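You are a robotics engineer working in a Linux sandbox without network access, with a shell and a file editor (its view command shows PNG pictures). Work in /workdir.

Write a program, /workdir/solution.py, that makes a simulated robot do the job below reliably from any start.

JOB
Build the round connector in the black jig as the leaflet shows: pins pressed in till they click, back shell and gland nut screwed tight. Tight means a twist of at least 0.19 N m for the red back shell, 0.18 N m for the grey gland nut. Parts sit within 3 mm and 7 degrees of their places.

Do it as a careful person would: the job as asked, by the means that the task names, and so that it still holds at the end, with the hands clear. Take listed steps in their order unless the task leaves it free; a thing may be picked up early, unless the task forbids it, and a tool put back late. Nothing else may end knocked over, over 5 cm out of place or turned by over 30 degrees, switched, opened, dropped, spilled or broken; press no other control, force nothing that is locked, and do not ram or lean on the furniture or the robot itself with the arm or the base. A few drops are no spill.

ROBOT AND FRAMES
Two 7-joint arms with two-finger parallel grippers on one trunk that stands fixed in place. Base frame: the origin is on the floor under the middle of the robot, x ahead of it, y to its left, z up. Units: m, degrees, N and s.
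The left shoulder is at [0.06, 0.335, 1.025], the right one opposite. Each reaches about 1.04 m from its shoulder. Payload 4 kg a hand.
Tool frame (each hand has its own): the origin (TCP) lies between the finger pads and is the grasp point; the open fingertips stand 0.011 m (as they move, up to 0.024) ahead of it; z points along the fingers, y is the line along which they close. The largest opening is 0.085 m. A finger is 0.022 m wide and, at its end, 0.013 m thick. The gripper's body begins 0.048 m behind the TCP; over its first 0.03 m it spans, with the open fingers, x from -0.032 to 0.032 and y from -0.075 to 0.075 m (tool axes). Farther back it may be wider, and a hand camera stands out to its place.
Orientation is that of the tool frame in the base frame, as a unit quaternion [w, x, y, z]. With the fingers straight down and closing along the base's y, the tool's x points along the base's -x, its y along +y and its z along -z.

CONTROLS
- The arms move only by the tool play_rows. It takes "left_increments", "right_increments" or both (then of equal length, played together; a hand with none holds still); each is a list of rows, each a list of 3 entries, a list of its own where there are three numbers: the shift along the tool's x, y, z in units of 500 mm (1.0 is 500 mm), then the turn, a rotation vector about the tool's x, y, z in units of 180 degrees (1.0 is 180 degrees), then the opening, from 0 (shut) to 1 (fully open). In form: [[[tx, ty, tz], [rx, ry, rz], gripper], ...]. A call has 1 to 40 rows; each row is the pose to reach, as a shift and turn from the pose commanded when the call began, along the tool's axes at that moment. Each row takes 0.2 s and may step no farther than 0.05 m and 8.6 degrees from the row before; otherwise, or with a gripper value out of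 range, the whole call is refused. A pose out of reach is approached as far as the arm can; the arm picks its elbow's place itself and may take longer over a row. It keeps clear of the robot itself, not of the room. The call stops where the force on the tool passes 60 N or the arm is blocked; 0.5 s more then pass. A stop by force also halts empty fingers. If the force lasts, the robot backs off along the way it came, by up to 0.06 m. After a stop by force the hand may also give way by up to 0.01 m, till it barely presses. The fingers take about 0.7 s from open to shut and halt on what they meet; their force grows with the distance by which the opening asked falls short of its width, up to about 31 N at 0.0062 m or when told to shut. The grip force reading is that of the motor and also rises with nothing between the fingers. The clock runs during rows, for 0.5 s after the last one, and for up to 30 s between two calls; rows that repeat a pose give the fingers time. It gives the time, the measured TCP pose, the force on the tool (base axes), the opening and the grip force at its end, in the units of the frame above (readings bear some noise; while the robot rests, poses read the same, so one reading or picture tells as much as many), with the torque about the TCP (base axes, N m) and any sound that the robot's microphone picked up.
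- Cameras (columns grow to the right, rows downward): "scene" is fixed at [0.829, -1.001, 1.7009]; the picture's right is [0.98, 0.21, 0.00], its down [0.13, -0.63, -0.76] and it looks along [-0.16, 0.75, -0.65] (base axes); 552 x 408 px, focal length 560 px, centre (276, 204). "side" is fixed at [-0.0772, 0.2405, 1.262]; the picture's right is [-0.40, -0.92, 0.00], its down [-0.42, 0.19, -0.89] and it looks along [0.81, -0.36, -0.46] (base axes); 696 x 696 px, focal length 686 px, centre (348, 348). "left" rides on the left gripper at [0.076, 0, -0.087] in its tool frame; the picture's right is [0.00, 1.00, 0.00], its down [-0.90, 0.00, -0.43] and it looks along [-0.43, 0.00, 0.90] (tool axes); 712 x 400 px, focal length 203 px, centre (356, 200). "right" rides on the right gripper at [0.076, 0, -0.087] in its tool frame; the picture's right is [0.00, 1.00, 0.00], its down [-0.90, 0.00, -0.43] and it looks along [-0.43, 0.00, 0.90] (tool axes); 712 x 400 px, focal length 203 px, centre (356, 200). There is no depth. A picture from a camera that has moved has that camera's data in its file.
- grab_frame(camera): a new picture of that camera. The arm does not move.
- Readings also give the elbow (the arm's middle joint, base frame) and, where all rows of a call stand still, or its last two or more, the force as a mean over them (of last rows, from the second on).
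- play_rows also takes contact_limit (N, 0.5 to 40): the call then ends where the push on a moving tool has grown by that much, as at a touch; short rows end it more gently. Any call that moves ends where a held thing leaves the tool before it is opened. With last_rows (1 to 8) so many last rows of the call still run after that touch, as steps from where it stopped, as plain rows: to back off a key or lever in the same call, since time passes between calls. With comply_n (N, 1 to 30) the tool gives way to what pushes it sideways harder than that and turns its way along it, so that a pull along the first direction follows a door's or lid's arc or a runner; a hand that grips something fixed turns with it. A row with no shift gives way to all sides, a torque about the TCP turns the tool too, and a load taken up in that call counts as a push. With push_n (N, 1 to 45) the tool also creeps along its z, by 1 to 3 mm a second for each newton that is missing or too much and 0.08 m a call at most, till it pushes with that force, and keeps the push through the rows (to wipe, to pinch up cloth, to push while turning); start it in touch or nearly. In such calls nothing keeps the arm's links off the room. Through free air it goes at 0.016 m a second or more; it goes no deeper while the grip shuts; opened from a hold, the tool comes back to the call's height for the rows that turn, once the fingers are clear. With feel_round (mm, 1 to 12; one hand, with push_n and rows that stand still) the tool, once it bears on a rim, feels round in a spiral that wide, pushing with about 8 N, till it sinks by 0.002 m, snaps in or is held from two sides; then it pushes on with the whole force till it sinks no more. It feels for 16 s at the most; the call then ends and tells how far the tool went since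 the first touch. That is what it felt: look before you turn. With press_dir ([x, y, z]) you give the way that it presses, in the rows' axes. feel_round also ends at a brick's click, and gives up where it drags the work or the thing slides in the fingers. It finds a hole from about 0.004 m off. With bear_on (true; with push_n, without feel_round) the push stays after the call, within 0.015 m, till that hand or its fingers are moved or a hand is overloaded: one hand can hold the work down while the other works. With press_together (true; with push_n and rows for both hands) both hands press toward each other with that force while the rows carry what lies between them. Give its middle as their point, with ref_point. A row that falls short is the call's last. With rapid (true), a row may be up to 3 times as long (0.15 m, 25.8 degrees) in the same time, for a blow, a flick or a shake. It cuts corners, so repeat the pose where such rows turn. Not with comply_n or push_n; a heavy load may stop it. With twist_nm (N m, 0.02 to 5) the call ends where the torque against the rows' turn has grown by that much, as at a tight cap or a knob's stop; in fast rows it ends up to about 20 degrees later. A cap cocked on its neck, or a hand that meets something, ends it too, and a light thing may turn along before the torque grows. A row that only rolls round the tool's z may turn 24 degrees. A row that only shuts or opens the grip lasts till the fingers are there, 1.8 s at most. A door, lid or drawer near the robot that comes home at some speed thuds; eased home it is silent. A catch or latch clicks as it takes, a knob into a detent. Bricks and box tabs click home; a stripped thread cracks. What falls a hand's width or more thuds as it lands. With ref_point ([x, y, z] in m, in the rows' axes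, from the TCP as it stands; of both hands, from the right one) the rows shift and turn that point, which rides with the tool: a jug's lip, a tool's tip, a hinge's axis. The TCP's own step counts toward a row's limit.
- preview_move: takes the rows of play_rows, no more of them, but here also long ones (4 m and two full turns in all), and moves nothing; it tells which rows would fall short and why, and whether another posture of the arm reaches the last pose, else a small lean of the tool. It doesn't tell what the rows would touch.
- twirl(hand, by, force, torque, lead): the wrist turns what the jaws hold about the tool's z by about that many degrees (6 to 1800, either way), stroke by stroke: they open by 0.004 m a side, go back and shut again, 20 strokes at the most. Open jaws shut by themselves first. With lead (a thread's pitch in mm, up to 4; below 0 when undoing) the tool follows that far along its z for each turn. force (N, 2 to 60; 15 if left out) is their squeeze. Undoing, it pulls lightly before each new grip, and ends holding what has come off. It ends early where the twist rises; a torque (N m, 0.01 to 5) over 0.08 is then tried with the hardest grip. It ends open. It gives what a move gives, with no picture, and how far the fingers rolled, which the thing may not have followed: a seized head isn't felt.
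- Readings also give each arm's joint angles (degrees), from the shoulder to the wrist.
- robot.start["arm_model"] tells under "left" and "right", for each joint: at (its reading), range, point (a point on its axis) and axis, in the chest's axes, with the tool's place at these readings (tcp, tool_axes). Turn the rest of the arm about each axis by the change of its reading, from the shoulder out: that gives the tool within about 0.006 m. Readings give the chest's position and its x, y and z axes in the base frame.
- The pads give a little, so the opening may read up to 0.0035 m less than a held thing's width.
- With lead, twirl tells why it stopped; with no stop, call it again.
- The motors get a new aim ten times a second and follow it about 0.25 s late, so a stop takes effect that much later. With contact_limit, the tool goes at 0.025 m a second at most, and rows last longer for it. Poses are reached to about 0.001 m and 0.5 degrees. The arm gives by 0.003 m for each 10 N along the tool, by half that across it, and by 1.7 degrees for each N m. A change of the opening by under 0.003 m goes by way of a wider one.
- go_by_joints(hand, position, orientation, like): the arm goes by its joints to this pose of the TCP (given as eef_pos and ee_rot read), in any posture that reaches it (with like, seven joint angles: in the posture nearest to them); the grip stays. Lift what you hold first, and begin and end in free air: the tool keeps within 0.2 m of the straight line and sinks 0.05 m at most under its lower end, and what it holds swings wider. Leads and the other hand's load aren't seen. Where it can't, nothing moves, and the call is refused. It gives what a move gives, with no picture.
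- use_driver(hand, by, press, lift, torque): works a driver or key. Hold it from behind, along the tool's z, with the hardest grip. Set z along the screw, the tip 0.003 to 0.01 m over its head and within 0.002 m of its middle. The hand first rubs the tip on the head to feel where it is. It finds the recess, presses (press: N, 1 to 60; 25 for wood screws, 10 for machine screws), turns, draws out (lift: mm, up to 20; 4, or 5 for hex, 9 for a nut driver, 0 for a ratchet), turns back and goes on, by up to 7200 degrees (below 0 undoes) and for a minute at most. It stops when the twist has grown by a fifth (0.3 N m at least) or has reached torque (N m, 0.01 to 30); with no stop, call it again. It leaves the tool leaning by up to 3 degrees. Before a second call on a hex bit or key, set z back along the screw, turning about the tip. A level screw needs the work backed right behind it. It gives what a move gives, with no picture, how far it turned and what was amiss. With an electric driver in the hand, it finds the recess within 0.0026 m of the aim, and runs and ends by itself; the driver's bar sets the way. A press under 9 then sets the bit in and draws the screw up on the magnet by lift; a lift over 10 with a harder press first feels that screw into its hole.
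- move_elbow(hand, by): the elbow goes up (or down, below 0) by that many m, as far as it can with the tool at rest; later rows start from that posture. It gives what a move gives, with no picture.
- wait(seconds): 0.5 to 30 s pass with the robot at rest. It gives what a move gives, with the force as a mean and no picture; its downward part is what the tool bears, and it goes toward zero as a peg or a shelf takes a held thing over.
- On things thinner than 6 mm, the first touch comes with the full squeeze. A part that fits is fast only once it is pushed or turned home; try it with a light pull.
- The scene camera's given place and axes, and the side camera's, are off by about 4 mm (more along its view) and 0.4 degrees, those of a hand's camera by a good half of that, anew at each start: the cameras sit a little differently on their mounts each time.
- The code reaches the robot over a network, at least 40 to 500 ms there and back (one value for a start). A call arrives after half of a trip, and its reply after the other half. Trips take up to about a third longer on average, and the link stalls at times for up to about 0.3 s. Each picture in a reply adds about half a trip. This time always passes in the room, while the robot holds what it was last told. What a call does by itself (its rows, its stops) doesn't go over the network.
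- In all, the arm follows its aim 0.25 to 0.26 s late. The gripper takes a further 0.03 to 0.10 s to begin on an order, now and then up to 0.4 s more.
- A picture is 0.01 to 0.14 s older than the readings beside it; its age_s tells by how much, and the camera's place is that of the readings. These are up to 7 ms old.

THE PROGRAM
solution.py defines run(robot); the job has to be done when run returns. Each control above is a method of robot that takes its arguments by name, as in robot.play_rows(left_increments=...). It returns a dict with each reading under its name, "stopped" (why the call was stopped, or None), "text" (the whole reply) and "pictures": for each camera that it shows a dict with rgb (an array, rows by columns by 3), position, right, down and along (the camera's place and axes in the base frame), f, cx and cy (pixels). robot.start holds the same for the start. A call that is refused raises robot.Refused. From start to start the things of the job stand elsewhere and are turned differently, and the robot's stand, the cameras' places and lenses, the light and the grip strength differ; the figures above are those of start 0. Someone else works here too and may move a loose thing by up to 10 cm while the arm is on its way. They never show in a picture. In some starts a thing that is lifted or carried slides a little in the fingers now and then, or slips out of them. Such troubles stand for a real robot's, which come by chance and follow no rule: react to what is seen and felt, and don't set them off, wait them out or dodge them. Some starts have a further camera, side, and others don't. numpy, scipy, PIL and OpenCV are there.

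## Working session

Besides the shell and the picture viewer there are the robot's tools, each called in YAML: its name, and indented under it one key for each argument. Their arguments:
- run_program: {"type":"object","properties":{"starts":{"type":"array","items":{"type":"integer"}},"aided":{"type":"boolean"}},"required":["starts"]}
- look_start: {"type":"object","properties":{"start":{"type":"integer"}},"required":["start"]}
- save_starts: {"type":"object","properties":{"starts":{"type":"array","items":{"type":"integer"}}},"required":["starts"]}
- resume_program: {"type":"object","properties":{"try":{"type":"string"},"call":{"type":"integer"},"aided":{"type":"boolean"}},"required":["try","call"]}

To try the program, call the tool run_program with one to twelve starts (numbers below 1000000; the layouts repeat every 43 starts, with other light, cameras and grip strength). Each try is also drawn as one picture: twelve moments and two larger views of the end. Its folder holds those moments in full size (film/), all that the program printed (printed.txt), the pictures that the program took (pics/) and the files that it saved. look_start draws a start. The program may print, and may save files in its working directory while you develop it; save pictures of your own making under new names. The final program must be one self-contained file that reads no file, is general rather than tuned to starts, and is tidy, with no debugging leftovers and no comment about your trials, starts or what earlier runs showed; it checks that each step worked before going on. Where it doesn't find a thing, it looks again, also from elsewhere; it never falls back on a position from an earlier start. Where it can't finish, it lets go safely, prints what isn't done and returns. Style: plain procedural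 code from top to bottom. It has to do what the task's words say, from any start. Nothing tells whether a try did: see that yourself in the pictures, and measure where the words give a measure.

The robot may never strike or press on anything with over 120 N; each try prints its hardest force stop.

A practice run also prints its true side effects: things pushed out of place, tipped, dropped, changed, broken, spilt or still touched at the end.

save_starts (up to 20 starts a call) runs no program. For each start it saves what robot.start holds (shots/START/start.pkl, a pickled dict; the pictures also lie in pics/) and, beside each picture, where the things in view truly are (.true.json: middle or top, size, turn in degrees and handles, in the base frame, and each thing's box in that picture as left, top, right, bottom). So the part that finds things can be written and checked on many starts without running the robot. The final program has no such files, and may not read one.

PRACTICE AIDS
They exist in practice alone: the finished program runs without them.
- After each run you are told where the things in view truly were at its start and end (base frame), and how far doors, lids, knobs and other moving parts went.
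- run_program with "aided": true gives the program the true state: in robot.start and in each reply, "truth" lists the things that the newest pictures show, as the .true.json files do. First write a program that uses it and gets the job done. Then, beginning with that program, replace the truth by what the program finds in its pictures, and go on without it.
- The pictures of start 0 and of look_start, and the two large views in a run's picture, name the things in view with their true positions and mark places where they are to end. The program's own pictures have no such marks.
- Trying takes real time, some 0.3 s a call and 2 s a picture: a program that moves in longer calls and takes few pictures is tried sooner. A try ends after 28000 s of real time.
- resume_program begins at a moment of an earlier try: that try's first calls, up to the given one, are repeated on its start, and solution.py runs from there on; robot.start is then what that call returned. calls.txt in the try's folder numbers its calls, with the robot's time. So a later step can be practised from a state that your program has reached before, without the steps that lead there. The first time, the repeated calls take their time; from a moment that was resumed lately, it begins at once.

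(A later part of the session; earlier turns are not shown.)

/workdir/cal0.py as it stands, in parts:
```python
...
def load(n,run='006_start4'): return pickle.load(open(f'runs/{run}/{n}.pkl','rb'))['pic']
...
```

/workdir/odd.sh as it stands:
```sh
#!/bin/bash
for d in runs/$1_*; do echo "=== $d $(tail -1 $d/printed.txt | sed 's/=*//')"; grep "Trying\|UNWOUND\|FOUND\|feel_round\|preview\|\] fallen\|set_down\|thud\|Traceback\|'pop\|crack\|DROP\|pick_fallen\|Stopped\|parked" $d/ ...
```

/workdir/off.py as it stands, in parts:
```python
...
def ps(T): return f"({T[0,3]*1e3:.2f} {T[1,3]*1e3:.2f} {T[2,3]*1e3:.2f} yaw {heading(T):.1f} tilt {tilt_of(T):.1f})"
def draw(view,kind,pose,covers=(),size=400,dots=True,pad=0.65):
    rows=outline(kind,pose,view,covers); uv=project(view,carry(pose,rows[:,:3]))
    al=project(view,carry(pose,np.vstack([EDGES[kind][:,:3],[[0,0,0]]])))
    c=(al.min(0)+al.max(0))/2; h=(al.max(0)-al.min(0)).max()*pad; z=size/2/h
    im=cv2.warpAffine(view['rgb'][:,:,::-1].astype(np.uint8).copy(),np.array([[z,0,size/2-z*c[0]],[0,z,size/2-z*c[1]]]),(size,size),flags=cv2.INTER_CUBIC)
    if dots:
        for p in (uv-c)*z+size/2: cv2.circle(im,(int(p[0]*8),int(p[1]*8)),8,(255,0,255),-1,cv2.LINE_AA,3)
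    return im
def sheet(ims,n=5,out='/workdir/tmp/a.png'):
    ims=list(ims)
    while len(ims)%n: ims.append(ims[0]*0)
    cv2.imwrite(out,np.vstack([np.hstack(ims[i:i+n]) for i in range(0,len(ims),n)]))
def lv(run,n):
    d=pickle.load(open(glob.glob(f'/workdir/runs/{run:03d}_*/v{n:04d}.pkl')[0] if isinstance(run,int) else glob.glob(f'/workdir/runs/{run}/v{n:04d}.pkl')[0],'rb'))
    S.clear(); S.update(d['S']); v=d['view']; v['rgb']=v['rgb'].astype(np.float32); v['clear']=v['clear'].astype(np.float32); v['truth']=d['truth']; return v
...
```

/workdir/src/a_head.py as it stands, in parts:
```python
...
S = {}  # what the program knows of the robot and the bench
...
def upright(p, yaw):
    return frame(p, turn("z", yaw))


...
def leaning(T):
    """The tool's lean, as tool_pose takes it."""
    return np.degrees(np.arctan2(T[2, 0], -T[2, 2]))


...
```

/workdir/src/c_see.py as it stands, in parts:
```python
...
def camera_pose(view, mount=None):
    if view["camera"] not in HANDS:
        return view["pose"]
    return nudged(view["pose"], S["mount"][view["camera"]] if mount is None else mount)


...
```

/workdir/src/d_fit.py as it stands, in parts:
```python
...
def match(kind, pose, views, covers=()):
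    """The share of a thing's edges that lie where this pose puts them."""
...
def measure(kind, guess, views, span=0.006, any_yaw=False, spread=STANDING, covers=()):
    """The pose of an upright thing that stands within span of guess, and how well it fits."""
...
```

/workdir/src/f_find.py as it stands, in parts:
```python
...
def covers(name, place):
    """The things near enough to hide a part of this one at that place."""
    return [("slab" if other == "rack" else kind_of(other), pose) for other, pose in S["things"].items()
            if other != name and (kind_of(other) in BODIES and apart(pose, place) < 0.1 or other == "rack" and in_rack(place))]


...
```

View /workdir/runs/028_start6/film.png

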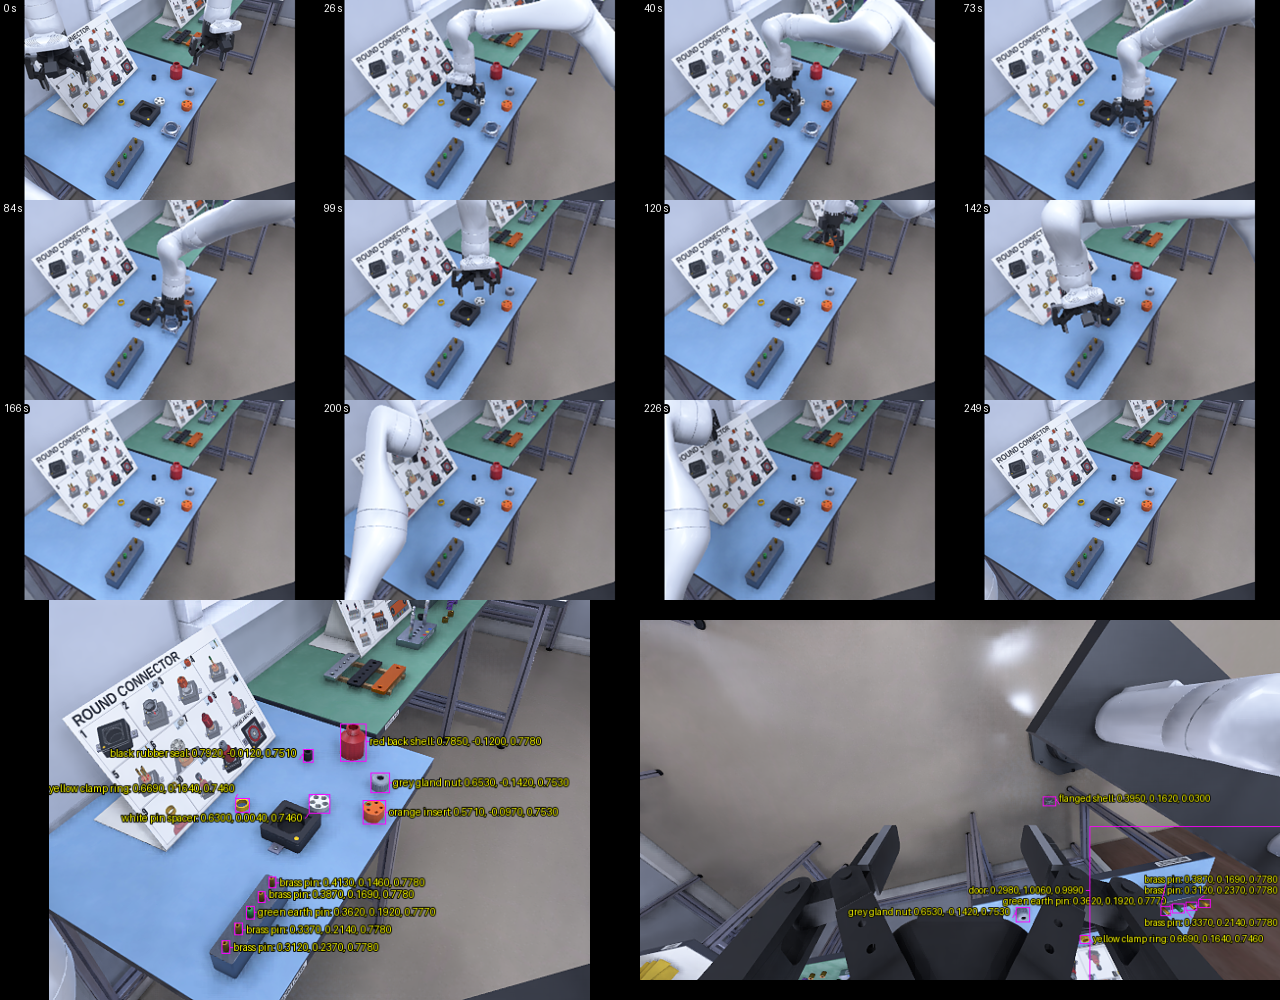

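```bash
cd /workdir && sed -n 27,33p runs/028_start6/calls.txt | cut -c1-600; python - <<'E'
import pickle,numpy as np
np.set_printoptions(precision=3,suppress=True)
import glob
s=pickle.load(open(glob.glob('runs/028_start6/state_0030*')[0],'rb'))
print({k:v for k,v in s['now'].items() if k.startswith('right')}); print(s['outline'])
s=pickle.load(open('runs/028_start6/v0029.pkl','rb'))['S']; print({k:v for k,v in s['now'].items() if k.startswith('right')})
E
```

```text
27 82.3 s play_rows
28 83.7 s play_rows
29 84.0 s grab_frame
30 89.6 s play_rows
31 91.4 s play_rows
32 92.6 s play_rows
33 94.2 s play_rows
{'right_eef_pos': [0.529, 0.0513, 0.8391], 'right_ee_rot': [0.001, 0.759, 0.651, -0.003], 'right_contact_force': [-1.3, -0.4, 0.9], 'right_wrist_torque': [0.01, -0.01, 0.03], 'right_width': 0.0, 'right_grasp_force': 32.1, 'right_joint angles': [31.7, 52.0, -15.8, 65.8, 13.9, 64.3, 33.5], 'right_elbow': [0.3449, -0.1616, 1.2854], "right joints allow a turn about the tool's z of": [240.0, -160.0]}
(array([[ 0.707, -0.707,  0.   ,  0.664],
       [ 0.707,  0.707,  0.   ,  0.166],
       [ 0.   ,  0.   ,  1.   ,  0.74 ],
       [ 0.   ,  0.   ,  0.   ,  1.   ]]), array([0.301, 0.373]))
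{'right_eef_pos': [0.4592, 0.0044, 0.8089], 'right_ee_rot': [0.0, 0.966, -0.259, 0.0], 'right_contact_force': [-0.2, -0.9, -0.6], 'right_wrist_torque': [0.02, 0.01, -0.01], 'right_width': 0.0503, 'right_grasp_force': 39.6, 'right_joint angles': [47.4, 43.6, 12.6, 89.5, -11.6, 48.3, -60.4], 'right_elbow': [0.2594, -0.1187, 1.3295], "right joints allow a turn about the tool's z of": [150.0, -290.0]}
```

```bash
cd /workdir && python - <<'E'
import pickle,numpy as np,glob,re
np.set_printoptions(precision=3,suppress=True,linewidth=200)
for d in sorted(glob.glob('runs/02[78]_*')):
    txt=open(d+'/printed.txt').read().split('\n')
    for i,l in enumerate(txt):
        if l.startswith('Trying again'):
            print('==',d,l[:140])
            m=re.match(r'\[(\d+)',txt[i+1]); c=int(m[1])
            s=pickle.load(open(glob.glob(d+'/state_%04d_mishap*'%c)[0],'rb'))
            h=s['held']
            if h:
                print('   ',h['name'],'home',h['home'][:3,3],'hand at',s['now'][h['hand']+'_eef_pos'],'pose',h['pose'][:3,3],'jig',s['things']['jig'][:3,3])
            print('   ',txt[i+1][:400])
            calls=open(d+'/calls.txt').read().split('\n'); print('   ',calls[c-3:c+1])
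E
```

```text
== runs/027_start15 Trying again: the earth slipped out of the fingers
    earth home [0.483 0.092 0.744] hand at [0.4831, 0.0932, 0.8764] pose [-0.     0.     0.079] jig [ 0.608 -0.099  0.74 ]
    [89 188s] MISHAP {'earth': [{'centre': [0.484, 0.092, 0.777], 'yaw': -44.0, 'tilt': 0, 'foot_top_z': [0.744, 0.81]}]}
    ['87 185.5 s play_rows', '88 186.8 s play_rows', '89 188.3 s play_rows', '90 189.9 s play_rows']
== runs/027_start5 Trying again: the earth slipped out of the fingers
    earth home [0.419 0.079 0.744] hand at [0.4179, 0.0782, 0.8788] pose [-0.001 -0.     0.079] jig [ 0.573 -0.064  0.74 ]
    [70 161s] MISHAP {'earth': [{'centre': [0.419, 0.08, 0.777], 'yaw': -64.0, 'tilt': 0, 'foot_top_z': [0.744, 0.81]}]}
    ['68 157.0 s play_rows', '69 158.7 s play_rows', '70 160.9 s play_rows', '71 162.5 s play_rows']
== runs/027_start7 Trying again: the shell slipped out of the fingers
    shell home [0.468 0.123 0.74 ] hand at [0.4688, 0.1229, 0.8091] pose [0.    0.    0.048] jig [0.643 0.007 0.74 ]
    [29 82s] MISHAP {'shell': [{'centre': [0.476, 0.131, 0.759], 'yaw': -120.0, 'tilt': 0, 'foot_top_z': [0.74, 0.778]}]}
    ['27 78.4 s play_rows', '28 80.1 s play_rows', '29 82.1 s play_rows', '30 83.6 s play_rows']
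== runs/028_start22 Trying again: the arm was stopped on its way: stopped in row 33 (right hand): the held thing left the tool; the commanded pose is now the me
    spacer home [ 0.925 -0.197  0.74 ] hand at [0.44, 0.0162, 0.7782] pose [-0.008  0.     0.027] jig [ 0.644 -0.134  0.74 ]
    [214 354s] MISHAP {'spacer': [{'centre': [0.442, 0.026, 0.746], 'yaw': 107.0, 'tilt': 0, 'foot_top_z': [0.74, 0.752]}]}
    ['212 340.2 s grab_frame', '213 344.4 s preview_move', '214 353.6 s play_rows', '215 355.0 s play_rows']
== runs/028_start6 Trying again: the arm was stopped on its way: stopped in row 17 (right hand): the held thing left the tool; the commanded pose is now the me
    shell home [0.459 0.005 0.74 ] hand at [0.529, 0.0513, 0.8391] pose [-0.001  0.     0.049] jig [0.573 0.078 0.74 ]
    [30 90s] MISHAP {'shell': [{'centre': [0.298, 0.055, 0.052], 'yaw': -108.0, 'tilt': 58, 'foot_top_z': [0.008, 0.097]}]}
    ['28 83.7 s play_rows', '29 84.0 s grab_frame', '30 89.6 s play_rows', '31 91.4 s play_rows']
== runs/028_start9 Trying again: the arm was stopped on its way: stopped in row 13 (left hand): the held thing left the tool; the commanded pose is now the mea
    nut home [ 0.681 -0.122  0.74 ] hand at [0.5287, -0.049, 0.7922] pose [-0.01  -0.     0.035] jig [0.643 0.007 0.74 ]
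    [337 738s] MISHAP {'nut': [{'centre': [0.575, -0.106, 0.753], 'yaw': 151.0, 'tilt': 0, 'foot_top_z': [0.74, 0.766]}]}
    ['335 726.5 s grab_frame', '336 734.1 s preview_move', '337 737.9 s play_rows', '338 739.6 s play_rows']
```

```bash
cd /workdir && for s in 10 12 13 3; do cat runs/028_start${s}/printed.txt | sed -e "s/; the commanded pose is now the measured one//; s/stopped in row [0-9]* ([a-z]* hand): //" | cut -c1-260 | grep -B5 -A6 "feel_round" | grep -v checkpoint; echo -----; done
```

```text
[250 506s]        ERR [-0.9  0.5  0. ] tilt 1 dyaw 0.0
[252 512s] held seal q 0.63 [ 0.29  0.14 38.45] axis [-0.27  0.12] w 0.022
[252 512s]        ERR [-0.4  0.5 -0.8] tilt 1 dyaw -0.0
[255 516s] play_rows {'stopped': 'TOUCH z883.6'} [-2.1, -1.1, 0.8] w 0.022
[256 518s] play_rows {'push': "{'push_n': 8} z884.0"} [-3.6, -1.5, 7.4] w 0.022
[257 534s] play_rows {'the right tool went since the first touch': '[-0.0047, -0.0069, 0.0023]', 'push': "{'push_n': 10, 'feel_round': 4} z874.9"} [6.0, 2.5, 8.3] w 0.0215
[257 534s] set_in seal [-2.88 -4.99  2.5 ]
[263 542s] play_rows {'stopped': 'TOUCH z880.0'} [-0.3, 0.4, 0.6] w 0.0
[263 542s] touch seal proud -0.1
[264 544s] play_rows {'push': "{'push_n': 8} z880.0"} [-4.2, -0.6, 9.5] w 0.0
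[267 546s] seated seal q 0.78 off [-0.21 -0.21  0.09] ERR [-0.3  0.2  0. ] tilt 0 dyaw -0.0
--
[279 561s]        ERR [-0.7  0.6 -0.5] tilt 0 dyaw -0.0
[281 567s] held ring q 0.71 [-0.75  0.07 25.88] axis [ 0.65 -0.01] w 0.0292
[281 567s]        ERR [-0.7  0.1 -0.5] tilt 0 dyaw 0.0
[287 574s] play_rows {'stopped': 'TOUCH z881.7'} [0.5, -0.1, 1.7] w 0.0292
[288 576s] play_rows {'push': "{'push_n': 8} z881.3"} [-2.3, -2.5, 7.7] w 0.0292
[289 581s] play_rows {'stopped': 'it sank and bears again, or is held from two sides', 'the right tool went since the first touch': '[-0.0031, 0.0019, -0.0098]', 'push': "{'push_n': 10, 'feel_round': 4} z871.6"} [0.6, 0.3, -0.3] w 0.0292
[289 581s] set_in ring [-1.14  1.14 -0.25]
[294 588s] play_rows {'stopped': 'TOUCH z882.0'} [-0.5, 0.5, 1.0] w 0.0001
[294 588s] touch ring proud 0.4
[295 590s] play_rows {'push': "{'push_n': 8} z881.8"} [-2.5, -1.3, 8.9] w 0.0001
[298 592s] seated ring q 0.8 off [-0.67  0.85  0.27] ERR [0.  0.  0.2] tilt 0 dyaw -0.0
-----
[318 652s]        ERR [-0.9  0.2 -0.7] tilt 0 dyaw 0.0
[320 658s] held seal q 0.49 [ 0.08  0.16 38.58] axis [-0.06 -0.12] w 0.0219
[320 658s]        ERR [-0.1 -0.2 -0.4] tilt 0 dyaw 0.0
[326 665s] play_rows {'stopped': 'TOUCH z883.9'} [-1.4, 0.4, 0.3] w 0.0219
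[327 667s] play_rows {'push': "{'push_n': 8} z883.8"} [-2.2, 0.8, 7.7] w 0.0219
[328 670s] play_rows {'stopped': 'it sank and bears again, or is held from two sides', 'the left tool went since the first touch': '[-0.0008, 0.0012, -0.0112]', 'push': "{'push_n': 10, 'feel_round': 4} z872.3"} [0.4, -0.6, -0.2] w 0.0219
[328 670s] set_in seal [ 0.33  0.89 -0.14]
[332 676s] play_rows {'stopped': 'TOUCH z880.0'} [-0.2, 0.5, -0.2] w 0.0
[332 676s] touch seal proud 0.0
[333 677s] play_rows {'push': "{'push_n': 8} z880.0"} [-1.5, 2.2, 8.5] w 0.0
[336 679s] seated seal q 0.54 off [0.09 0.56 0.12] ERR [-0.6 -0.4 -0. ] tilt 0 dyaw 0.0
-----
[324 722s]        ERR [-0.9  0.2  0. ] tilt 0 dyaw -0.0
[326 728s] held ring q 0.68 [-0.19 -0.14 26.11] axis [-0.02  0.08] w 0.029
[326 728s]        ERR [-1.1  0.3 -0.2] tilt 0 dyaw -0.0
[329 734s] play_rows {'stopped': 'TOUCH z881.6'} [0.1, -1.0, 0.5] w 0.029
[330 736s] play_rows {'push': "{'push_n': 8} z881.3"} [-1.9, -0.7, 7.0] w 0.029
[331 745s] play_rows {'stopped': 'it sank and bears again, or is held from two sides', 'the right tool went since the first touch': '[-0.0042, -0.0005, -0.0099]', 'push': "{'push_n': 10, 'feel_round': 4} z871.4"} [1.0, -0.6, 1.2] w 0.029
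[331 745s] set_in ring [-1.22  0.47 -0.46]
[336 753s] play_rows {'stopped': 'TOUCH z882.2'} [-0.6, -0.2, 1.4] w 0.0
[336 753s] touch ring proud 0.8
[337 755s] play_rows {'push': "{'push_n': 8} z882.0"} [-2.5, -0.3, 7.6] w 0.0
[340 758s] seated ring q 0.77 off [-1.22  0.26  0.29] ERR [-0.4  0.2  0. ] tilt 0 dyaw -0.0
-----
[288 571s]        ERR [-0.   0.4 -0.4] tilt 0 dyaw 0.0
[290 577s] held ring q 0.65 [ 0.41 -0.   25.95] axis [0.3  0.01] w 0.0297
[290 577s]        ERR [-0.8  0.7 -0.6] tilt 0 dyaw 0.0
[296 584s] play_rows {'stopped': 'TOUCH z881.5'} [-0.4, 0.8, 0.2] w 0.0297
[297 586s] play_rows {'push': "{'push_n': 8} z880.8"} [-0.3, -1.0, 9.6] w 0.0297
[298 589s] play_rows {'stopped': 'it sank and bears again, or is held from two sides', 'the right tool went since the first touch': '[-0.0004, 0.0, -0.009]', 'push': "{'push_n': 10, 'feel_round': 4} z872.0"} [0.3, -0.6, 0.6] w 0.0297
[298 589s] set_in ring [0.41 0.07 0.5 ]
[303 596s] play_rows {'stopped': 'TOUCH z882.1'} [0.5, -0.2, 0.0] w 0.0002
[303 596s] touch ring proud 0.9
[304 598s] play_rows {'push': "{'push_n': 8} z881.9"} [-2.2, -0.5, 9.0] w 0.0002
[307 600s] seated ring q 0.78 off [ 0.27 -0.03 -0.18] ERR [-0.5  0.  -0.6] tilt 0 dyaw 0.0
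-----
```

```bash
cd /workdir && for s in 9 12; do cat runs/028_start${s}/printed.txt | sed -e "s/; the commanded pose is now the measured one//; s/stopped in row [0-9]* ([a-z]* hand): //" | cut -c1-200 | sed -n '/checkpoint nut/,/picked nut/p' ; echo -----; done; grep -h "look_for" runs/02[78]_*/printed.txt | awk '{k=$4; q=$NF; n[k]++; if($0~/False/) f[k]++; if(!(k in m)||q<m[k]) m[k]=q; s[k]+=q} END{for(k in n) print k,n[k],f[k]+0,m[k],s[k]/n[k]}'
```

```text
[296 609s] checkpoint nut
[296 609s] choose nut left (682.6 -119.6 770.5 y105.0 t160.0) True
[298 614s] look_for nut False (683.8 -123.8 739.7 y-0.0 t0.0) q 0.46
[298 614s]        ERR [ 0.8  1.2 -0.1] tilt 0 dyaw -0.0
[307 639s] calibrated right (643.5 7.2 739.7 y-45.1 t0.0) [-0.84  1.76 -2.29  0.45  0.23  1.65] 0.72
[309 644s] look_for nut False (683.8 -123.8 739.7 y-0.0 t0.0) q 0.49
[309 644s]        ERR [ 0.8  1.2 -0.1] tilt 0 dyaw -0.0
[325 683s] fallen nut (683.7 -124.6 741.2 y-108.0 t0.8) q 0.67 colour 0.75 ERR [0.5 0.5 1.4] tilt 0 dyaw -0.0
[325 683s] examined [ 682.02 -124.87  760.77] 0.67
[325 683s] FOUND nut (683.2 -124.7 739.7 y-99.9 t0.0) ERR [ 0.2  0.3 -0.1] tilt 0 dyaw -0.0
[325 683s] choose nut left (682.1 -120.5 770.5 y105.0 t160.0) True
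[328 717s] look_for nut True (681.2 -122.3 739.7 y-99.9 t0.0) q 0.54
[328 717s]        ERR [-1.8  2.7 -0.1] tilt 0 dyaw -0.0
[328 717s] choose nut left (680.1 -118.1 770.5 y105.0 t160.0) True
[334 726s] picked nut [-6.36 -0.05 30.29] axis [19.62  0.2 ]
-----
[378 760s] checkpoint nut
[378 760s] choose nut left (617.5 -115.0 768.3 y105.0 t180.0) False
[380 763s] look_for nut False (617.5 -115.0 739.9 y-0.0 t0.0) q 0.49
[380 763s]        ERR [-1.5 -0.   0.1] tilt 0 dyaw 0.0
[382 766s] look_for nut False (617.5 -115.0 739.9 y-0.0 t0.0) q 0.45
[382 766s]        ERR [-1.5 -0.   0.1] tilt 0 dyaw 0.0
[398 804s] fallen nut (618.4 -114.8 741.3 y30.0 t0.8) q 0.59 colour 0.83 ERR [-0.4  0.2  1.5] tilt 0 dyaw 0.0
[398 804s] examined [ 617.41 -115.99  761.39] 0.59
[398 804s] FOUND nut (618.4 -114.9 739.9 y41.4 t0.0) ERR [-0.6  0.1  0.1] tilt 0 dyaw -0.0
[398 804s] choose nut left (618.4 -114.9 768.3 y30.0 t180.0) False
[400 828s] look_for nut True (619.4 -114.7 739.9 y41.4 t0.0) q 0.62
[400 828s]        ERR [0.4 0.3 0.1] tilt 0 dyaw -0.0
[400 828s] choose nut left (619.4 -114.7 768.3 y30.0 t180.0) False
[411 842s] picked nut [ 0.28 -0.   28.84] axis [-0.  0.]
-----
insert 36 0 0.71 0.799722
spacer 35 0 0.74 0.906286
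nut 35 4 0.45 0.722
ring 33 0 0.77 0.862727
back 38 0 0.66 0.766053
shell 35 4 0.14 0.674
seal 30 0 0.79 0.905
earth 29 0 0.52 0.67069
brass 130 0 0.62 0.834154
```

```bash
cd /workdir && cat src/c_see.py
```

```text
# ---------------------------------------------------------------- pictures

def make_view(camera, picture, reading):
    """A picture with its camera's pose; for a hand camera also the tool's pose and opening."""
    axes = np.array([picture["right"], picture["down"], picture["along"]], float).T
    pose = frame(picture["position"], Rotation.from_matrix(axes).as_matrix())
    view = {"camera": camera, "rgb": np.asarray(picture["rgb"], np.float32)[..., :3], "pose": pose,
            "f": picture["f"], "centre": np.array([picture["cx"], picture["cy"]]) - 0.5}
    view["clear"] = np.ones(view["rgb"].shape[:2], np.float32)
    if camera in HANDS:
        seen = (pose @ np.linalg.inv(CAMERA))[:3, 3] - np.array(reading[camera + "_eef_pos"])
        S["offsets"][camera].append(seen)
        view["pose"] = shifted(pose, -np.median(S["offsets"][camera], axis=0))
        view["tool"] = view["pose"] @ np.linalg.inv(CAMERA)
        mask_hand(view, reading[camera + "_width"])
    return view


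def camera_pose(view, mount=None):
    if view["camera"] not in HANDS:
        return view["pose"]
    return nudged(view["pose"], S["mount"][view["camera"]] if mount is None else mount)


def project(view, X, mount=None):
    """Pixels of base points; those behind the camera land far outside."""
    T = camera_pose(view, mount)
    q = (X - T[:3, 3]) @ T[:3, :3]
    return q[..., :2] / np.maximum(q[..., 2:], 1e-4) * view["f"] + view["centre"]


def sample(image, uv):
    uv = np.clip(uv, -9, 2000).astype(np.float32)
    flat = uv.reshape(-1, 1, 2) if uv.ndim != 3 else uv
    out = cv2.remap(image, flat[..., 0], flat[..., 1], cv2.INTER_LINEAR)
    return out.reshape(uv.shape[:-1] + image.shape[2:])


def mask_hand(view, width):
    """Blank the pixels that show the hand itself."""
    tip, y = fingertip(width), width / 2
    for side in (1, -1):
        for box in (((-0.012, 0.012), (y, y + 0.017), (tip - 0.040, tip + 0.001)),
                    ((-0.020, 0.020), (y, y + 0.036), (tip - 0.058, tip - 0.034)),
                    ((-0.022, 0.022), (0.0, 0.080), (-0.080, -0.046)),
                    ((-0.018, 0.018), (y + 0.02, 0.080), (-0.080, tip - 0.036))):
            corners = box_corners(*box) * (1, side, 1)
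            uv = np.round(project(view, carry(view["tool"], corners))).astype(np.int32)
            cv2.fillConvexPoly(view["clear"], cv2.convexHull(uv), 0.0)


# ---------------------------------------------------------------- finding things by colour

def ramp(x, low, high):
    return np.clip((x - low) / (high - low), 0, 1)


def colour_maps(view):
    """How well each pixel fits each colour, judged against the blue of the bench."""
    if "maps" not in view:
        log = np.log(view["rgb"] + 4)
        blue = (log[..., 2] - log[..., 0] > 0.3) & (log[..., 2] - log[..., 1] > 0.08) & (log[..., 2] > 4.3)
        if blue.mean() < 0.005:
            view["clear"] = view["clear"] * 0
            blue[:] = True
        log = log - np.median(log[blue], axis=0)
        g, a, b = log[..., 1], log[..., 0] - log[..., 1], log[..., 2] - log[..., 1]
        view["maps"] = {
            "bench": ramp(a - b, 0.2, 0.1) * ramp(g, -0.9, -0.6),
            "black": ramp(g, -0.5, -0.8) * ramp(np.abs(a - 0.15), 0.45, 0.3) * ramp(b, -0.6, -0.4),
            "orange": ramp(a, 0.5, 0.7) * ramp(b, -0.35, -0.5),
            "red": ramp(a, 0.5, 0.75) * ramp(b, -0.45, -0.3),
            "yellow": ramp(b, -0.35, -0.6) * ramp(a, 0.05, 0.2) * ramp(a, 0.7, 0.55),
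            "green": ramp(a, -0.1, -0.35) * ramp(b, -0.3, -0.5),
            "white": ramp(g, 0.1, 0.25) * ramp(a - b, 0.26, 0.36) * ramp(a - b, 0.75, 0.6),
            "paper": ramp(g, -0.2, 0.05) * ramp(a - b, 0.3, 0.4) * ramp(a - b, 0.75, 0.6),
            "grey": ramp(a - b, 0.12, 0.22) * ramp(a - b, 0.6, 0.45) * ramp(g, -0.8, -0.55),
            "dark": ramp(g, -0.15, -0.5),
        }
    return view["maps"]


def floor_plan(centre, half, cell):
    xs = np.arange(centre[0] - half[0], centre[0] + half[0], cell)
    ys = np.arange(centre[1] - half[1], centre[1] + half[1], cell)
    x, y = np.meshgrid(xs, ys)
    return {"points": np.dstack([x, y, 0 * x]), "cell": cell, "layers": {}}


def layer(plan, views, colour, z, best=False):
    """A colour's map over the level plane at z: the views' mean, or the most that any shows."""
    key = (colour, z, best)
    if key not in plan["layers"]:
        X = plan["points"] + z * UP
        total, weights, most = 0.0, 0.0, 0.0
        for view in views:
            maps = colour_maps(view)
            uv = project(view, X)
            ray = camera_pose(view)[:3, 3] - X
            clear = sample(view["clear"], uv)
            weight = clear * np.minimum(view["f"] * np.maximum(ray[..., 2], 0) / (ray ** 2).sum(-1), 700)
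            value = sample(maps[colour], uv)
            total, weights, most = total + weight * value, weights + weight, np.maximum(most, clear * value)
        plan["layers"][key] = (most if best else total / (weights + 10)).astype(np.float32)
    return plan["layers"][key]


def band(r0, r1):
    r, a = np.meshgrid(np.linspace(r0, r1, 8), np.radians(np.arange(0, 360, 5)))
    return np.column_stack([(r * np.cos(a)).ravel(), (r * np.sin(a)).ravel()])


def strip(xs, ys):
    return np.array([(x, y) for x in xs for y in ys])


# Each entry: colour, height, whether one view is enough, where on the thing, weight.
LOOKS = {
    "jig": [("black", 0.028, False, band(0.010, 0.042), 0.8), ("bench", 0.028, True, band(0.070, 0.076), 0.2)],
    "back": [("red", 0.040, False, band(0.005, 0.027), 0.8), ("bench", 0.040, True, band(0.035, 0.040), 0.2)],
    "insert": [("orange", 0.022, False, band(0.003, 0.020), 0.8), ("bench", 0.022, True, band(0.027, 0.032), 0.2)],
    "spacer": [("white", 0.012, False, band(0.0, 0.007), 0.5), ("white", 0.012, False, band(0.008, 0.021), 0.4),
               ("bench", 0.012, True, band(0.027, 0.032), 0.6), ("white", 0.012, False, band(0.027, 0.034), -0.5),
               ("bench", 0.010, False, band(0.0, 0.020), -0.3)],
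    "ring": [("yellow", 0.009, False, band(0.011, 0.015), 1.0), ("bench", 0.010, True, band(0.020, 0.025), 0.3),
             ("yellow", 0.009, False, band(0.020, 0.026), -0.5)],
    "shell": [("grey", 0.026, False, band(0.024, 0.030), 0.7), ("dark", 0.026, False, band(0.0, 0.016), 0.4),
              ("bench", 0.026, True, band(0.045, 0.049), 0.3), ("grey", 0.026, False, band(0.044, 0.052), -0.4),
              ("bench", 0.026, False, band(0.022, 0.029), -0.4)],
    "nut": [("grey", 0.022, False, band(0.010, 0.018), 0.5), ("dark", 0.026, False, band(0.0, 0.005), 0.3),
            ("bench", 0.022, True, band(0.025, 0.030), 0.4), ("grey", 0.022, False, band(0.026, 0.032), -0.4),
            ("bench", 0.018, False, band(0.0, 0.017), -0.4)],
    "seal": [("black", 0.014, False, band(0.0, 0.009), 0.7), ("bench", 0.014, True, band(0.016, 0.021), 0.4),
             ("black", 0.014, False, band(0.020, 0.028), -0.7)],
    "earth": [("green", 0.062, False, band(0.0, 0.005), 1.0), ("green", 0.062, False, band(0.011, 0.018), -1.0)],
    "brass": [("yellow", 0.062, False, band(0.0, 0.005), 1.0), ("yellow", 0.062, False, band(0.011, 0.018), -1.0)],
    "rack": [("bench", 0.040, False, strip(np.linspace(-0.08, 0.08, 40), (-0.015, 0, 0.015)), -0.5),
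             ("yellow", 0.060, False, strip((-0.068, -0.034, 0.034, 0.068), (-0.002, 0, 0.002)), 1.0)],
    "leaflet": [("paper", 0.010, False, strip(np.linspace(-0.2, 0.2, 50), (-0.089,)), 0.3),
                ("paper", 0.090, False, strip(np.linspace(-0.2, 0.2, 50), (-0.043,)), 0.2),
                ("paper", 0.170, False, strip(np.linspace(-0.2, 0.2, 50), (0.003,)), 0.2),
                ("bench", 0.0, True, strip(np.linspace(-0.2, 0.2, 50), (-0.105, -0.112)), 0.3),
                ("bench", 0.010, True, strip(np.linspace(-0.2, 0.2, 50), (-0.089,)), -0.3),
                ("bench", 0.010, True, strip((-0.225, -0.217, 0.217, 0.225), (-0.089,)), 0.15),
                ("bench", 0.010, True, strip((-0.203, -0.195, 0.195, 0.203), (-0.089,)), -0.15)],
}


def score_map(plan, views, kind, yaw=0.0):
    score = 0.0
    for colour, height, best, where, weight in LOOKS[kind]:
        cells = np.round(where @ turn("z", yaw)[:2, :2].T / plan["cell"]).astype(int)
        n = np.abs(cells).max()
        kernel = np.zeros((2 * n + 1, 2 * n + 1), np.float32)
        np.add.at(kernel, (cells[:, 1] + n, cells[:, 0] + n), weight / len(cells))
        image = layer(plan, views, colour, S["bench"] + height, best)
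        score = score + cv2.filter2D(image, -1, kernel, borderType=cv2.BORDER_CONSTANT)
    return score


def best_spot(plan, views, kind, allowed, yaws=(0.0,)):
    """The pose on the bench that looks most like this kind of thing, and its score."""
    best = (None, -np.inf)
    for yaw in yaws:
        score = np.where(allowed, score_map(plan, views, kind, yaw), -9)
        cell = np.unravel_index(score.argmax(), score.shape)
        if score[cell] > best[1]:
            best = (upright(plan["points"][cell] + S["bench"] * UP, yaw), float(score[cell]))
    return best


def bench_height(views):
    """The level at which the views agree best on where the blue top is."""
    plan = floor_plan((0.65, -0.1), (0.55, 0.7), 0.006)
    heights, errors = np.arange(0.60, 0.90, 0.005), []
    for z in heights:
        uvs = [project(view, plan["points"] + z * UP) for view in views]
        blue = np.array([sample(colour_maps(v)["bench"], uv) for v, uv in zip(views, uvs)])
        clear = np.array([sample(v["clear"], uv) for v, uv in zip(views, uvs)])
        mean = (blue * clear).sum(0) / (clear.sum(0) + 1e-6)
        errors.append((clear * (blue - mean) ** 2).sum() / (clear * blue).sum())
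    return float(heights[np.argmin(errors)])


def bench_outline(views):
    """Corners of the blue top."""
    plan = floor_plan((0.65, -0.1), (0.7, 0.9), 0.005)
    blue = (layer(plan, views, "bench", S["bench"]) > 0.45).astype(np.uint8)
    count, labels, stats, _ = cv2.connectedComponentsWithStats(cv2.morphologyEx(blue, cv2.MORPH_OPEN, np.ones((5, 5))))
    if count < 2:
        raise Trouble("the bench is not in sight")
    top = plan["points"][labels == 1 + stats[1:, cv2.CC_STAT_AREA].argmax()][:, :2]
    (x, y), size, yaw = cv2.minAreaRect(top.astype(np.float32))
    return upright((x, y, S["bench"]), yaw), np.array(size) / 2


def inside_bench(X):
    """How far these points lie inside the bench's edge."""
    pose, half = S["outline"]
    return (half - np.abs(carry(np.linalg.inv(pose), X)[..., :2])).min(-1)
```

```bash
cd /workdir && cat src/d_fit.py; cat off.py | head -40
```

```text
# ---------------------------------------------------------------- measuring things by their edges

def hidden_by(kind, pose, eye, X):
    """Which of these base points that thing hides from the eye."""
    inverse = np.linalg.inv(pose)
    p, e = carry(inverse, X), carry(inverse, eye)
    d = e - p
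    rise = np.where(np.abs(d[:, 2]) < 1e-6, 1e-6, d[:, 2])
    nearest = -(p[:, :2] * d[:, :2]).sum(1) / ((d[:, :2] ** 2).sum(1) + 1e-12)
    hidden = np.zeros(len(X), bool)
    for r, bottom, top in BODIES[kind]:
        first, last = np.clip(np.sort([(bottom + 2e-4 - p[:, 2]) / rise, (top - 2e-4 - p[:, 2]) / rise], axis=0), 0, 1)
        closest = p + np.clip(nearest, first, last)[:, None] * d
        hidden |= (last > first) & (np.hypot(closest[:, 0], closest[:, 1]) < r - 1e-4)
    return hidden


def contour(surface, eye):
    """Edge points where the line of sight grazes a round surface."""
    ray = eye - surface[:, :3]
    ray /= np.linalg.norm(ray, axis=1, keepdims=True)
    grazed = np.abs((ray * surface[:, 3:6]).sum(1)) < 0.04
    return np.column_stack([surface[:, :3], np.cross(ray, surface[:, 3:6]), surface[:, 6:]])[grazed]


def outline(kind, pose, view, covers=()):
    """The edges of a thing at this pose that the view shows, in the thing's frame."""
    eye = camera_pose(view)[:3, 3]
    rows, seen_from = EDGES[kind].copy(), carry(np.linalg.inv(pose), eye)
    rows[rows[:, 2] > seen_from[2], 3:6] *= -1
    if kind in SIDES:
        rows = np.vstack([rows, contour(SIDES[kind], seen_from)])
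    X = carry(pose, rows[:, :3])
    shown = ~hidden_by(kind, pose, eye, X)
    for other, where in covers:
        shown &= ~hidden_by(other, where, eye, X)
    uv = project(view, X)
    for offset in ((2, 2), (2, -2), (-2, 2), (-2, -2)):
        shown &= sample(view["clear"], uv + offset) > 0.99
    spacing = 2.5 if kind.startswith("fallen") else 0.01
    return rows[shown][np.unique(np.round(uv[shown] / spacing) @ (1e6, 1), return_index=True)[1]]


def normals(view, pose, rows):
    """Pixels of edge points, and the directions in which the edges' insides lie."""
    uv = project(view, carry(pose, rows[:, :3]))
    t = project(view, carry(pose, rows[:, :3] + 1e-4 * rows[:, 3:6])) - uv
    return uv, t[:, ::-1] * (1, -1) / (np.linalg.norm(t, axis=1, keepdims=True) + 1e-12)


def step_strength(slope, rows):
    """How well colour slopes (..., points, 3) fit the steps that these edge points expect."""
    steps = rows[:, 6:9]
    return np.where(steps.any(1), (slope * steps).sum(-1), 0.6 * np.linalg.norm(slope, axis=-1))


def trace(view, pose, rows, reach):
    """Seek each edge across its line: where it is found, its direction, its weight and its offset."""
    uv, n = normals(view, pose, rows)
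    s = np.arange(-reach - 2, reach + 2.01, 0.25)
    sideways = n[:, ::-1] * (0.8, -0.8)
    profile = sum(sample(view["rgb"], uv + k * sideways + s[:, None, None] * n) for k in (-1, 0, 1)) / 3
    g = step_strength(4 * gaussian_filter1d(profile, 2.4, axis=0, order=1), rows)
    peak = (g[1:-1] > g[2:]) & (g[1:-1] >= g[:-2]) & (np.abs(s[1:-1, None]) <= reach)
    score = np.where(peak, g[1:-1] * np.exp(-0.5 * (s[1:-1, None] / reach) ** 2), 0)
    k, i = score.argmax(0) + 1, np.arange(len(rows))
    before, top, after = g[k - 1, i], g[k, i], g[k + 1, i]
    found = score.max(0) > 2
    offset = found * (s[k] + 0.125 * (before - after) / np.minimum(before - 2 * top + after, -1e-6))
    return uv + n * offset[:, None], n, found * np.minimum(1, top / 8), offset


def match(kind, pose, views, covers=()):
    """The share of a thing's edges that lie where this pose puts them."""
    good, count = 0.0, 0
    for view in views:
        rows = outline(kind, pose, view, covers)
        if len(rows):
            _, _, weight, offset = trace(view, pose, rows, 2.0)
            good += (weight * np.exp(-0.5 * (offset / 0.7) ** 2)).sum()
        count += max(len(rows), 0.3 * len(EDGES[kind]))
    return good / count


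def fit(kind, guess, views, spread, pivot=None, covers=(), start=None, mount=False, reaches=(4, 3, 2, 1.5, 1.5)):
    """The pose near guess whose edges fit the views best, and how well they fit.

    spread tells how far it may shift (m) and turn (degrees) in the axes of pivot.
    With mount, the place of the views' camera on its hand is fitted too.
    """
    pivot = guess if pivot is None else pivot
    inside = np.linalg.inv(pivot) @ guess
    hand = views[0]["camera"]
    scale = np.r_[spread[:3], np.radians(spread[3:]), [0.003] * 3, np.radians([0.4] * 3)]
    count = 12 if mount else 6
    v = np.zeros(12)
    if start is not None:
        offset = np.linalg.inv(pivot) @ start @ np.linalg.inv(inside)
        v[:6] = np.r_[offset[:3, 3], Rotation.from_matrix(offset[:3, :3]).as_rotvec()] / scale[:6]

    def place(v):
        return nudged(pivot, v[:6] * scale[:6]) @ inside

    def misses(v, seen):
        pose, seat = place(v), v[6:] * scale[6:] if mount else None
        return np.concatenate([((project(view, carry(pose, X), seat) - uv) * n).sum(1) for view, X, uv, n, _ in seen])

    for reach in reaches:
        shown = [(view, outline(kind, place(v), view, covers)) for view in views]
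        seen = [(view, rows[:, :3]) + trace(view, place(v), rows, reach)[:3] for view, rows in shown if len(rows)]
        if not seen:
            return guess, 0.0
        weight = np.concatenate([entry[4] for entry in seen])
        for repeat in range(4):
            miss = misses(v, seen)
            J = np.column_stack([(misses(v + 0.01 * e, seen) - miss) / 0.01 for e in np.eye(12)[:count]])
            w = weight / (1 + (miss / max(0.4, reach / (2 + repeat))) ** 2)
            v[:count] -= np.linalg.solve(J.T @ (J * w[:, None]) + np.eye(count), J.T @ (w * miss) + v[:count])
        if mount:
            S["mount"][hand] = v[6:] * scale[6:]
    return place(v), match(kind, place(v), views, covers)


def slopes(view, blur):
    """The picture's slopes along its rows and its columns."""
    if ("slopes", blur) not in view:
        soft = cv2.GaussianBlur(view["rgb"], (0, 0), blur)
        view["slopes", blur] = [cv2.Sobel(soft, -1, 1 - k, k) * blur / 8 for k in (0, 1)]
    return view["slopes", blur]


def scan(kind, poses, shifts, views, covers=(), blur=1.0):
    """For each pose the shift at which the pictures' slopes fit its edges best, best first."""
    found = []
    for pose in poses:
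        score = np.zeros(len(shifts))
        for view in views:
            rows = outline(kind, pose, view, covers)
            if len(rows):
                n = normals(view, pose, rows)[1]
                uv = project(view, carry(pose, rows[:, :3]) + shifts[:, None])
                slope = sum(sample(image, uv) * n[:, k, None] for k, image in enumerate(slopes(view, blur)))
                score += np.tanh(step_strength(slope, rows) / 10).mean(1)
        if score.any():
            found.append((score.max(), shifted(pose, shifts[score.argmax()])))
    return [pose for _, pose in sorted(found, key=lambda entry: -entry[0])]


STANDING = (0.01, 0.01, 1e-5, 0.01, 0.01, 10)
PERCHED = (0.005, 0.005, 0.005, 3, 3, 10)


def measure(kind, guess, views, span=0.006, any_yaw=False, spread=STANDING, covers=()):
    """The pose of an upright thing that stands within span of guess, and how well it fits."""
    steps = np.arange(-span, span + 1e-6, 0.001)
    yaws = np.arange(0, PERIOD.get(kind, 1), 4) if any_yaw else [0]
    starts = []
    for pose in scan(kind, [guess @ upright((0, 0, 0), yaw) for yaw in yaws], box_corners(steps, steps, [0]),
                     views[-1:], covers):
        if len(starts) < 5 and all(abs(wrap(heading(pose) - heading(other))) > 30 for other in starts):
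            starts.append(pose)
    if kind not in PERIOD:
        spread = spread[:5] + (0.01,)
    fits = [fit(kind, pose, views, spread, covers=covers) for pose in starts]
    return max(fits, key=lambda entry: entry[1], default=(guess, 0.0))
import pickle,glob,time,sys
for f in sorted(glob.glob('/workdir/src/[a-i]_*.py')): exec(compile(open(f).read(),f,'exec'))
np.set_printoptions(precision=2,suppress=True,linewidth=200)
def reset():
    S.update(offsets={h:[] for h in HANDS},mount={h:np.zeros(6) for h in HANDS},bench=0.74)
def pk(n,run='006_start4',cam='right'):
    d=pickle.load(open(f'/workdir/runs/{run}/{n}.pkl','rb')); return make_view(cam,d['pic'],d['r'])
def ps(T): return f"({T[0,3]*1e3:.2f} {T[1,3]*1e3:.2f} {T[2,3]*1e3:.2f} yaw {heading(T):.1f} tilt {tilt_of(T):.1f})"
def draw(view,kind,pose,covers=(),size=400,dots=True,pad=0.65):
    rows=outline(kind,pose,view,covers); uv=project(view,carry(pose,rows[:,:3]))
    al=project(view,carry(pose,np.vstack([EDGES[kind][:,:3],[[0,0,0]]])))
    c=(al.min(0)+al.max(0))/2; h=(al.max(0)-al.min(0)).max()*pad; z=size/2/h
    im=cv2.warpAffine(view['rgb'][:,:,::-1].astype(np.uint8).copy(),np.array([[z,0,size/2-z*c[0]],[0,z,size/2-z*c[1]]]),(size,size),flags=cv2.INTER_CUBIC)
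    if dots:
        for p in (uv-c)*z+size/2: cv2.circle(im,(int(p[0]*8),int(p[1]*8)),8,(255,0,255),-1,cv2.LINE_AA,3)
    return im
def sheet(ims,n=5,out='/workdir/tmp/a.png'):
    ims=list(ims)
    while len(ims)%n: ims.append(ims[0]*0)
    cv2.imwrite(out,np.vstack([np.hstack(ims[i:i+n]) for i in range(0,len(ims),n)]))
def lv(run,n):
    d=pickle.load(open(glob.glob(f'/workdir/runs/{run:03d}_*/v{n:04d}.pkl')[0] if isinstance(run,int) else glob.glob(f'/workdir/runs/{run}/v{n:04d}.pkl')[0],'rb'))
    S.clear(); S.update(d['S']); v=d['view']; v['rgb']=v['rgb'].astype(np.float32); v['clear']=v['clear'].astype(np.float32); v['truth']=d['truth']; return v
def crop(view,uv,h,size=400):
    z=size/2/h
    return cv2.warpAffine(view['rgb'][:,:,::-1].astype(np.uint8).copy(),np.array([[z,0,size/2-z*uv[0]],[0,z,size/2-z*uv[1]]]),(size,size),flags=cv2.INTER_CUBIC)
def side(view,pose,half=0.016,z0=-0.008,z1=0.075,res=0.0001,gain=1.0):
    eye=carry(np.linalg.inv(pose),camera_pose(view)[:3,3]); u=along(bearing(eye)+90)
    a,z=np.meshgrid(np.arange(-half,half,res),np.arange(z1,z0,-res))
    im=cv2.remap(view['rgb'],*np.moveaxis(project(view,carry(pose,a[...,None]*u+z[...,None]*UP)).astype(np.float32),-1,0),cv2.INTER_CUBIC)
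    im=np.clip(im*gain,0,255)[:,:,::-1].astype(np.uint8).copy()
    for k in range(int(np.ceil(z0*200)),int(z1*200)+1):
        y=int((z1-k/200)/res); cv2.line(im,(0,y),(25,y),(0,255,255),1); cv2.putText(im,str(k*5),(27,y+4),0,0.4,(0,255,255))
    for k in range(-15,16,5):
        x=int((k/1e3+half)/res); cv2.line(im,(x,0),(x,15),(0,255,255),1)
    return im
```

```bash
cd /workdir && grep "look_for shell False" runs/02[78]_*/printed.txt | cut -c1-140; cat > t.py <<'E'
from off import *
ims=[]
for run,n in (('028_start9',298),('028_start9',309),('028_start9',328),('028_start12',380),('028_start12',382)):
    v=lv(run,n); t=v['truth']['nut'][0]['centre']; T=upright((t[0],t[1],S['bench']),0)
    pose,q=measure('nut',T,[v],covers=covers('nut',T))
    print(run,n,v['camera'],ps(T),ps(pose),round(q,2),S['calibrated'],'lean',leaning(v['tool']),'dist',np.linalg.norm(camera_pose(v)[:3,3]-T[:3,3]))
    ims.append((draw(v,'nut',pose,size=256,dots=False,pad=.9),draw(v,'nut',pose,size=256,pad=.9)))
sheet([i[0] for i in ims]+[i[1] for i in ims],5)
E
python t.py
```

```text
runs/027_start16/printed.txt:[17 57s] look_for shell False (701.2 -116.3 739.8 y-0.0 t0.0) q 0.23
runs/027_start4/printed.txt:[17 66s] look_for shell False (465.0 95.0 739.7 y-0.0 t0.0) q 0.2
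runs/027_start4/printed.txt:[19 72s] look_for shell False (465.0 95.0 739.7 y-0.0 t0.0) q 0.14
runs/028_start3/printed.txt:[17 64s] look_for shell False (585.0 -110.0 739.6 y-0.0 t0.0) q 0.19
028_start9 298 left (683.00 -125.00 739.66 yaw -0.0 tilt 0.0) (681.33 -121.79 739.66 yaw 0.0 tilt 0.0) 0.46 ['left'] lean 19.93104553701888 dist 0.18388311147180078
028_start9 309 right (683.00 -125.00 739.66 yaw -0.0 tilt 0.0) (682.91 -124.43 739.66 yaw -0.0 tilt 0.0) 0.49 ['left', 'right'] lean -0.14849325513310643 dist 0.22113425754661492
028_start9 328 left (683.00 -125.00 739.66 yaw -0.0 tilt 0.0) (681.30 -122.29 739.66 yaw 0.0 tilt 0.0) 0.54 ['left', 'right'] lean 20.05902268513655 dist 0.18261336824986185
028_start12 380 left (619.00 -115.00 739.86 yaw -0.0 tilt 0.0) (618.25 -114.38 739.86 yaw 0.0 tilt 0.0) 0.49 ['left'] lean -0.19674196816506231 dist 0.17911414300247896
028_start12 382 left (619.00 -115.00 739.86 yaw -0.0 tilt 0.0) (618.92 -114.37 739.86 yaw -0.0 tilt 0.0) 0.45 ['left'] lean 0.05673312209558269 dist 0.22118797958991138
```

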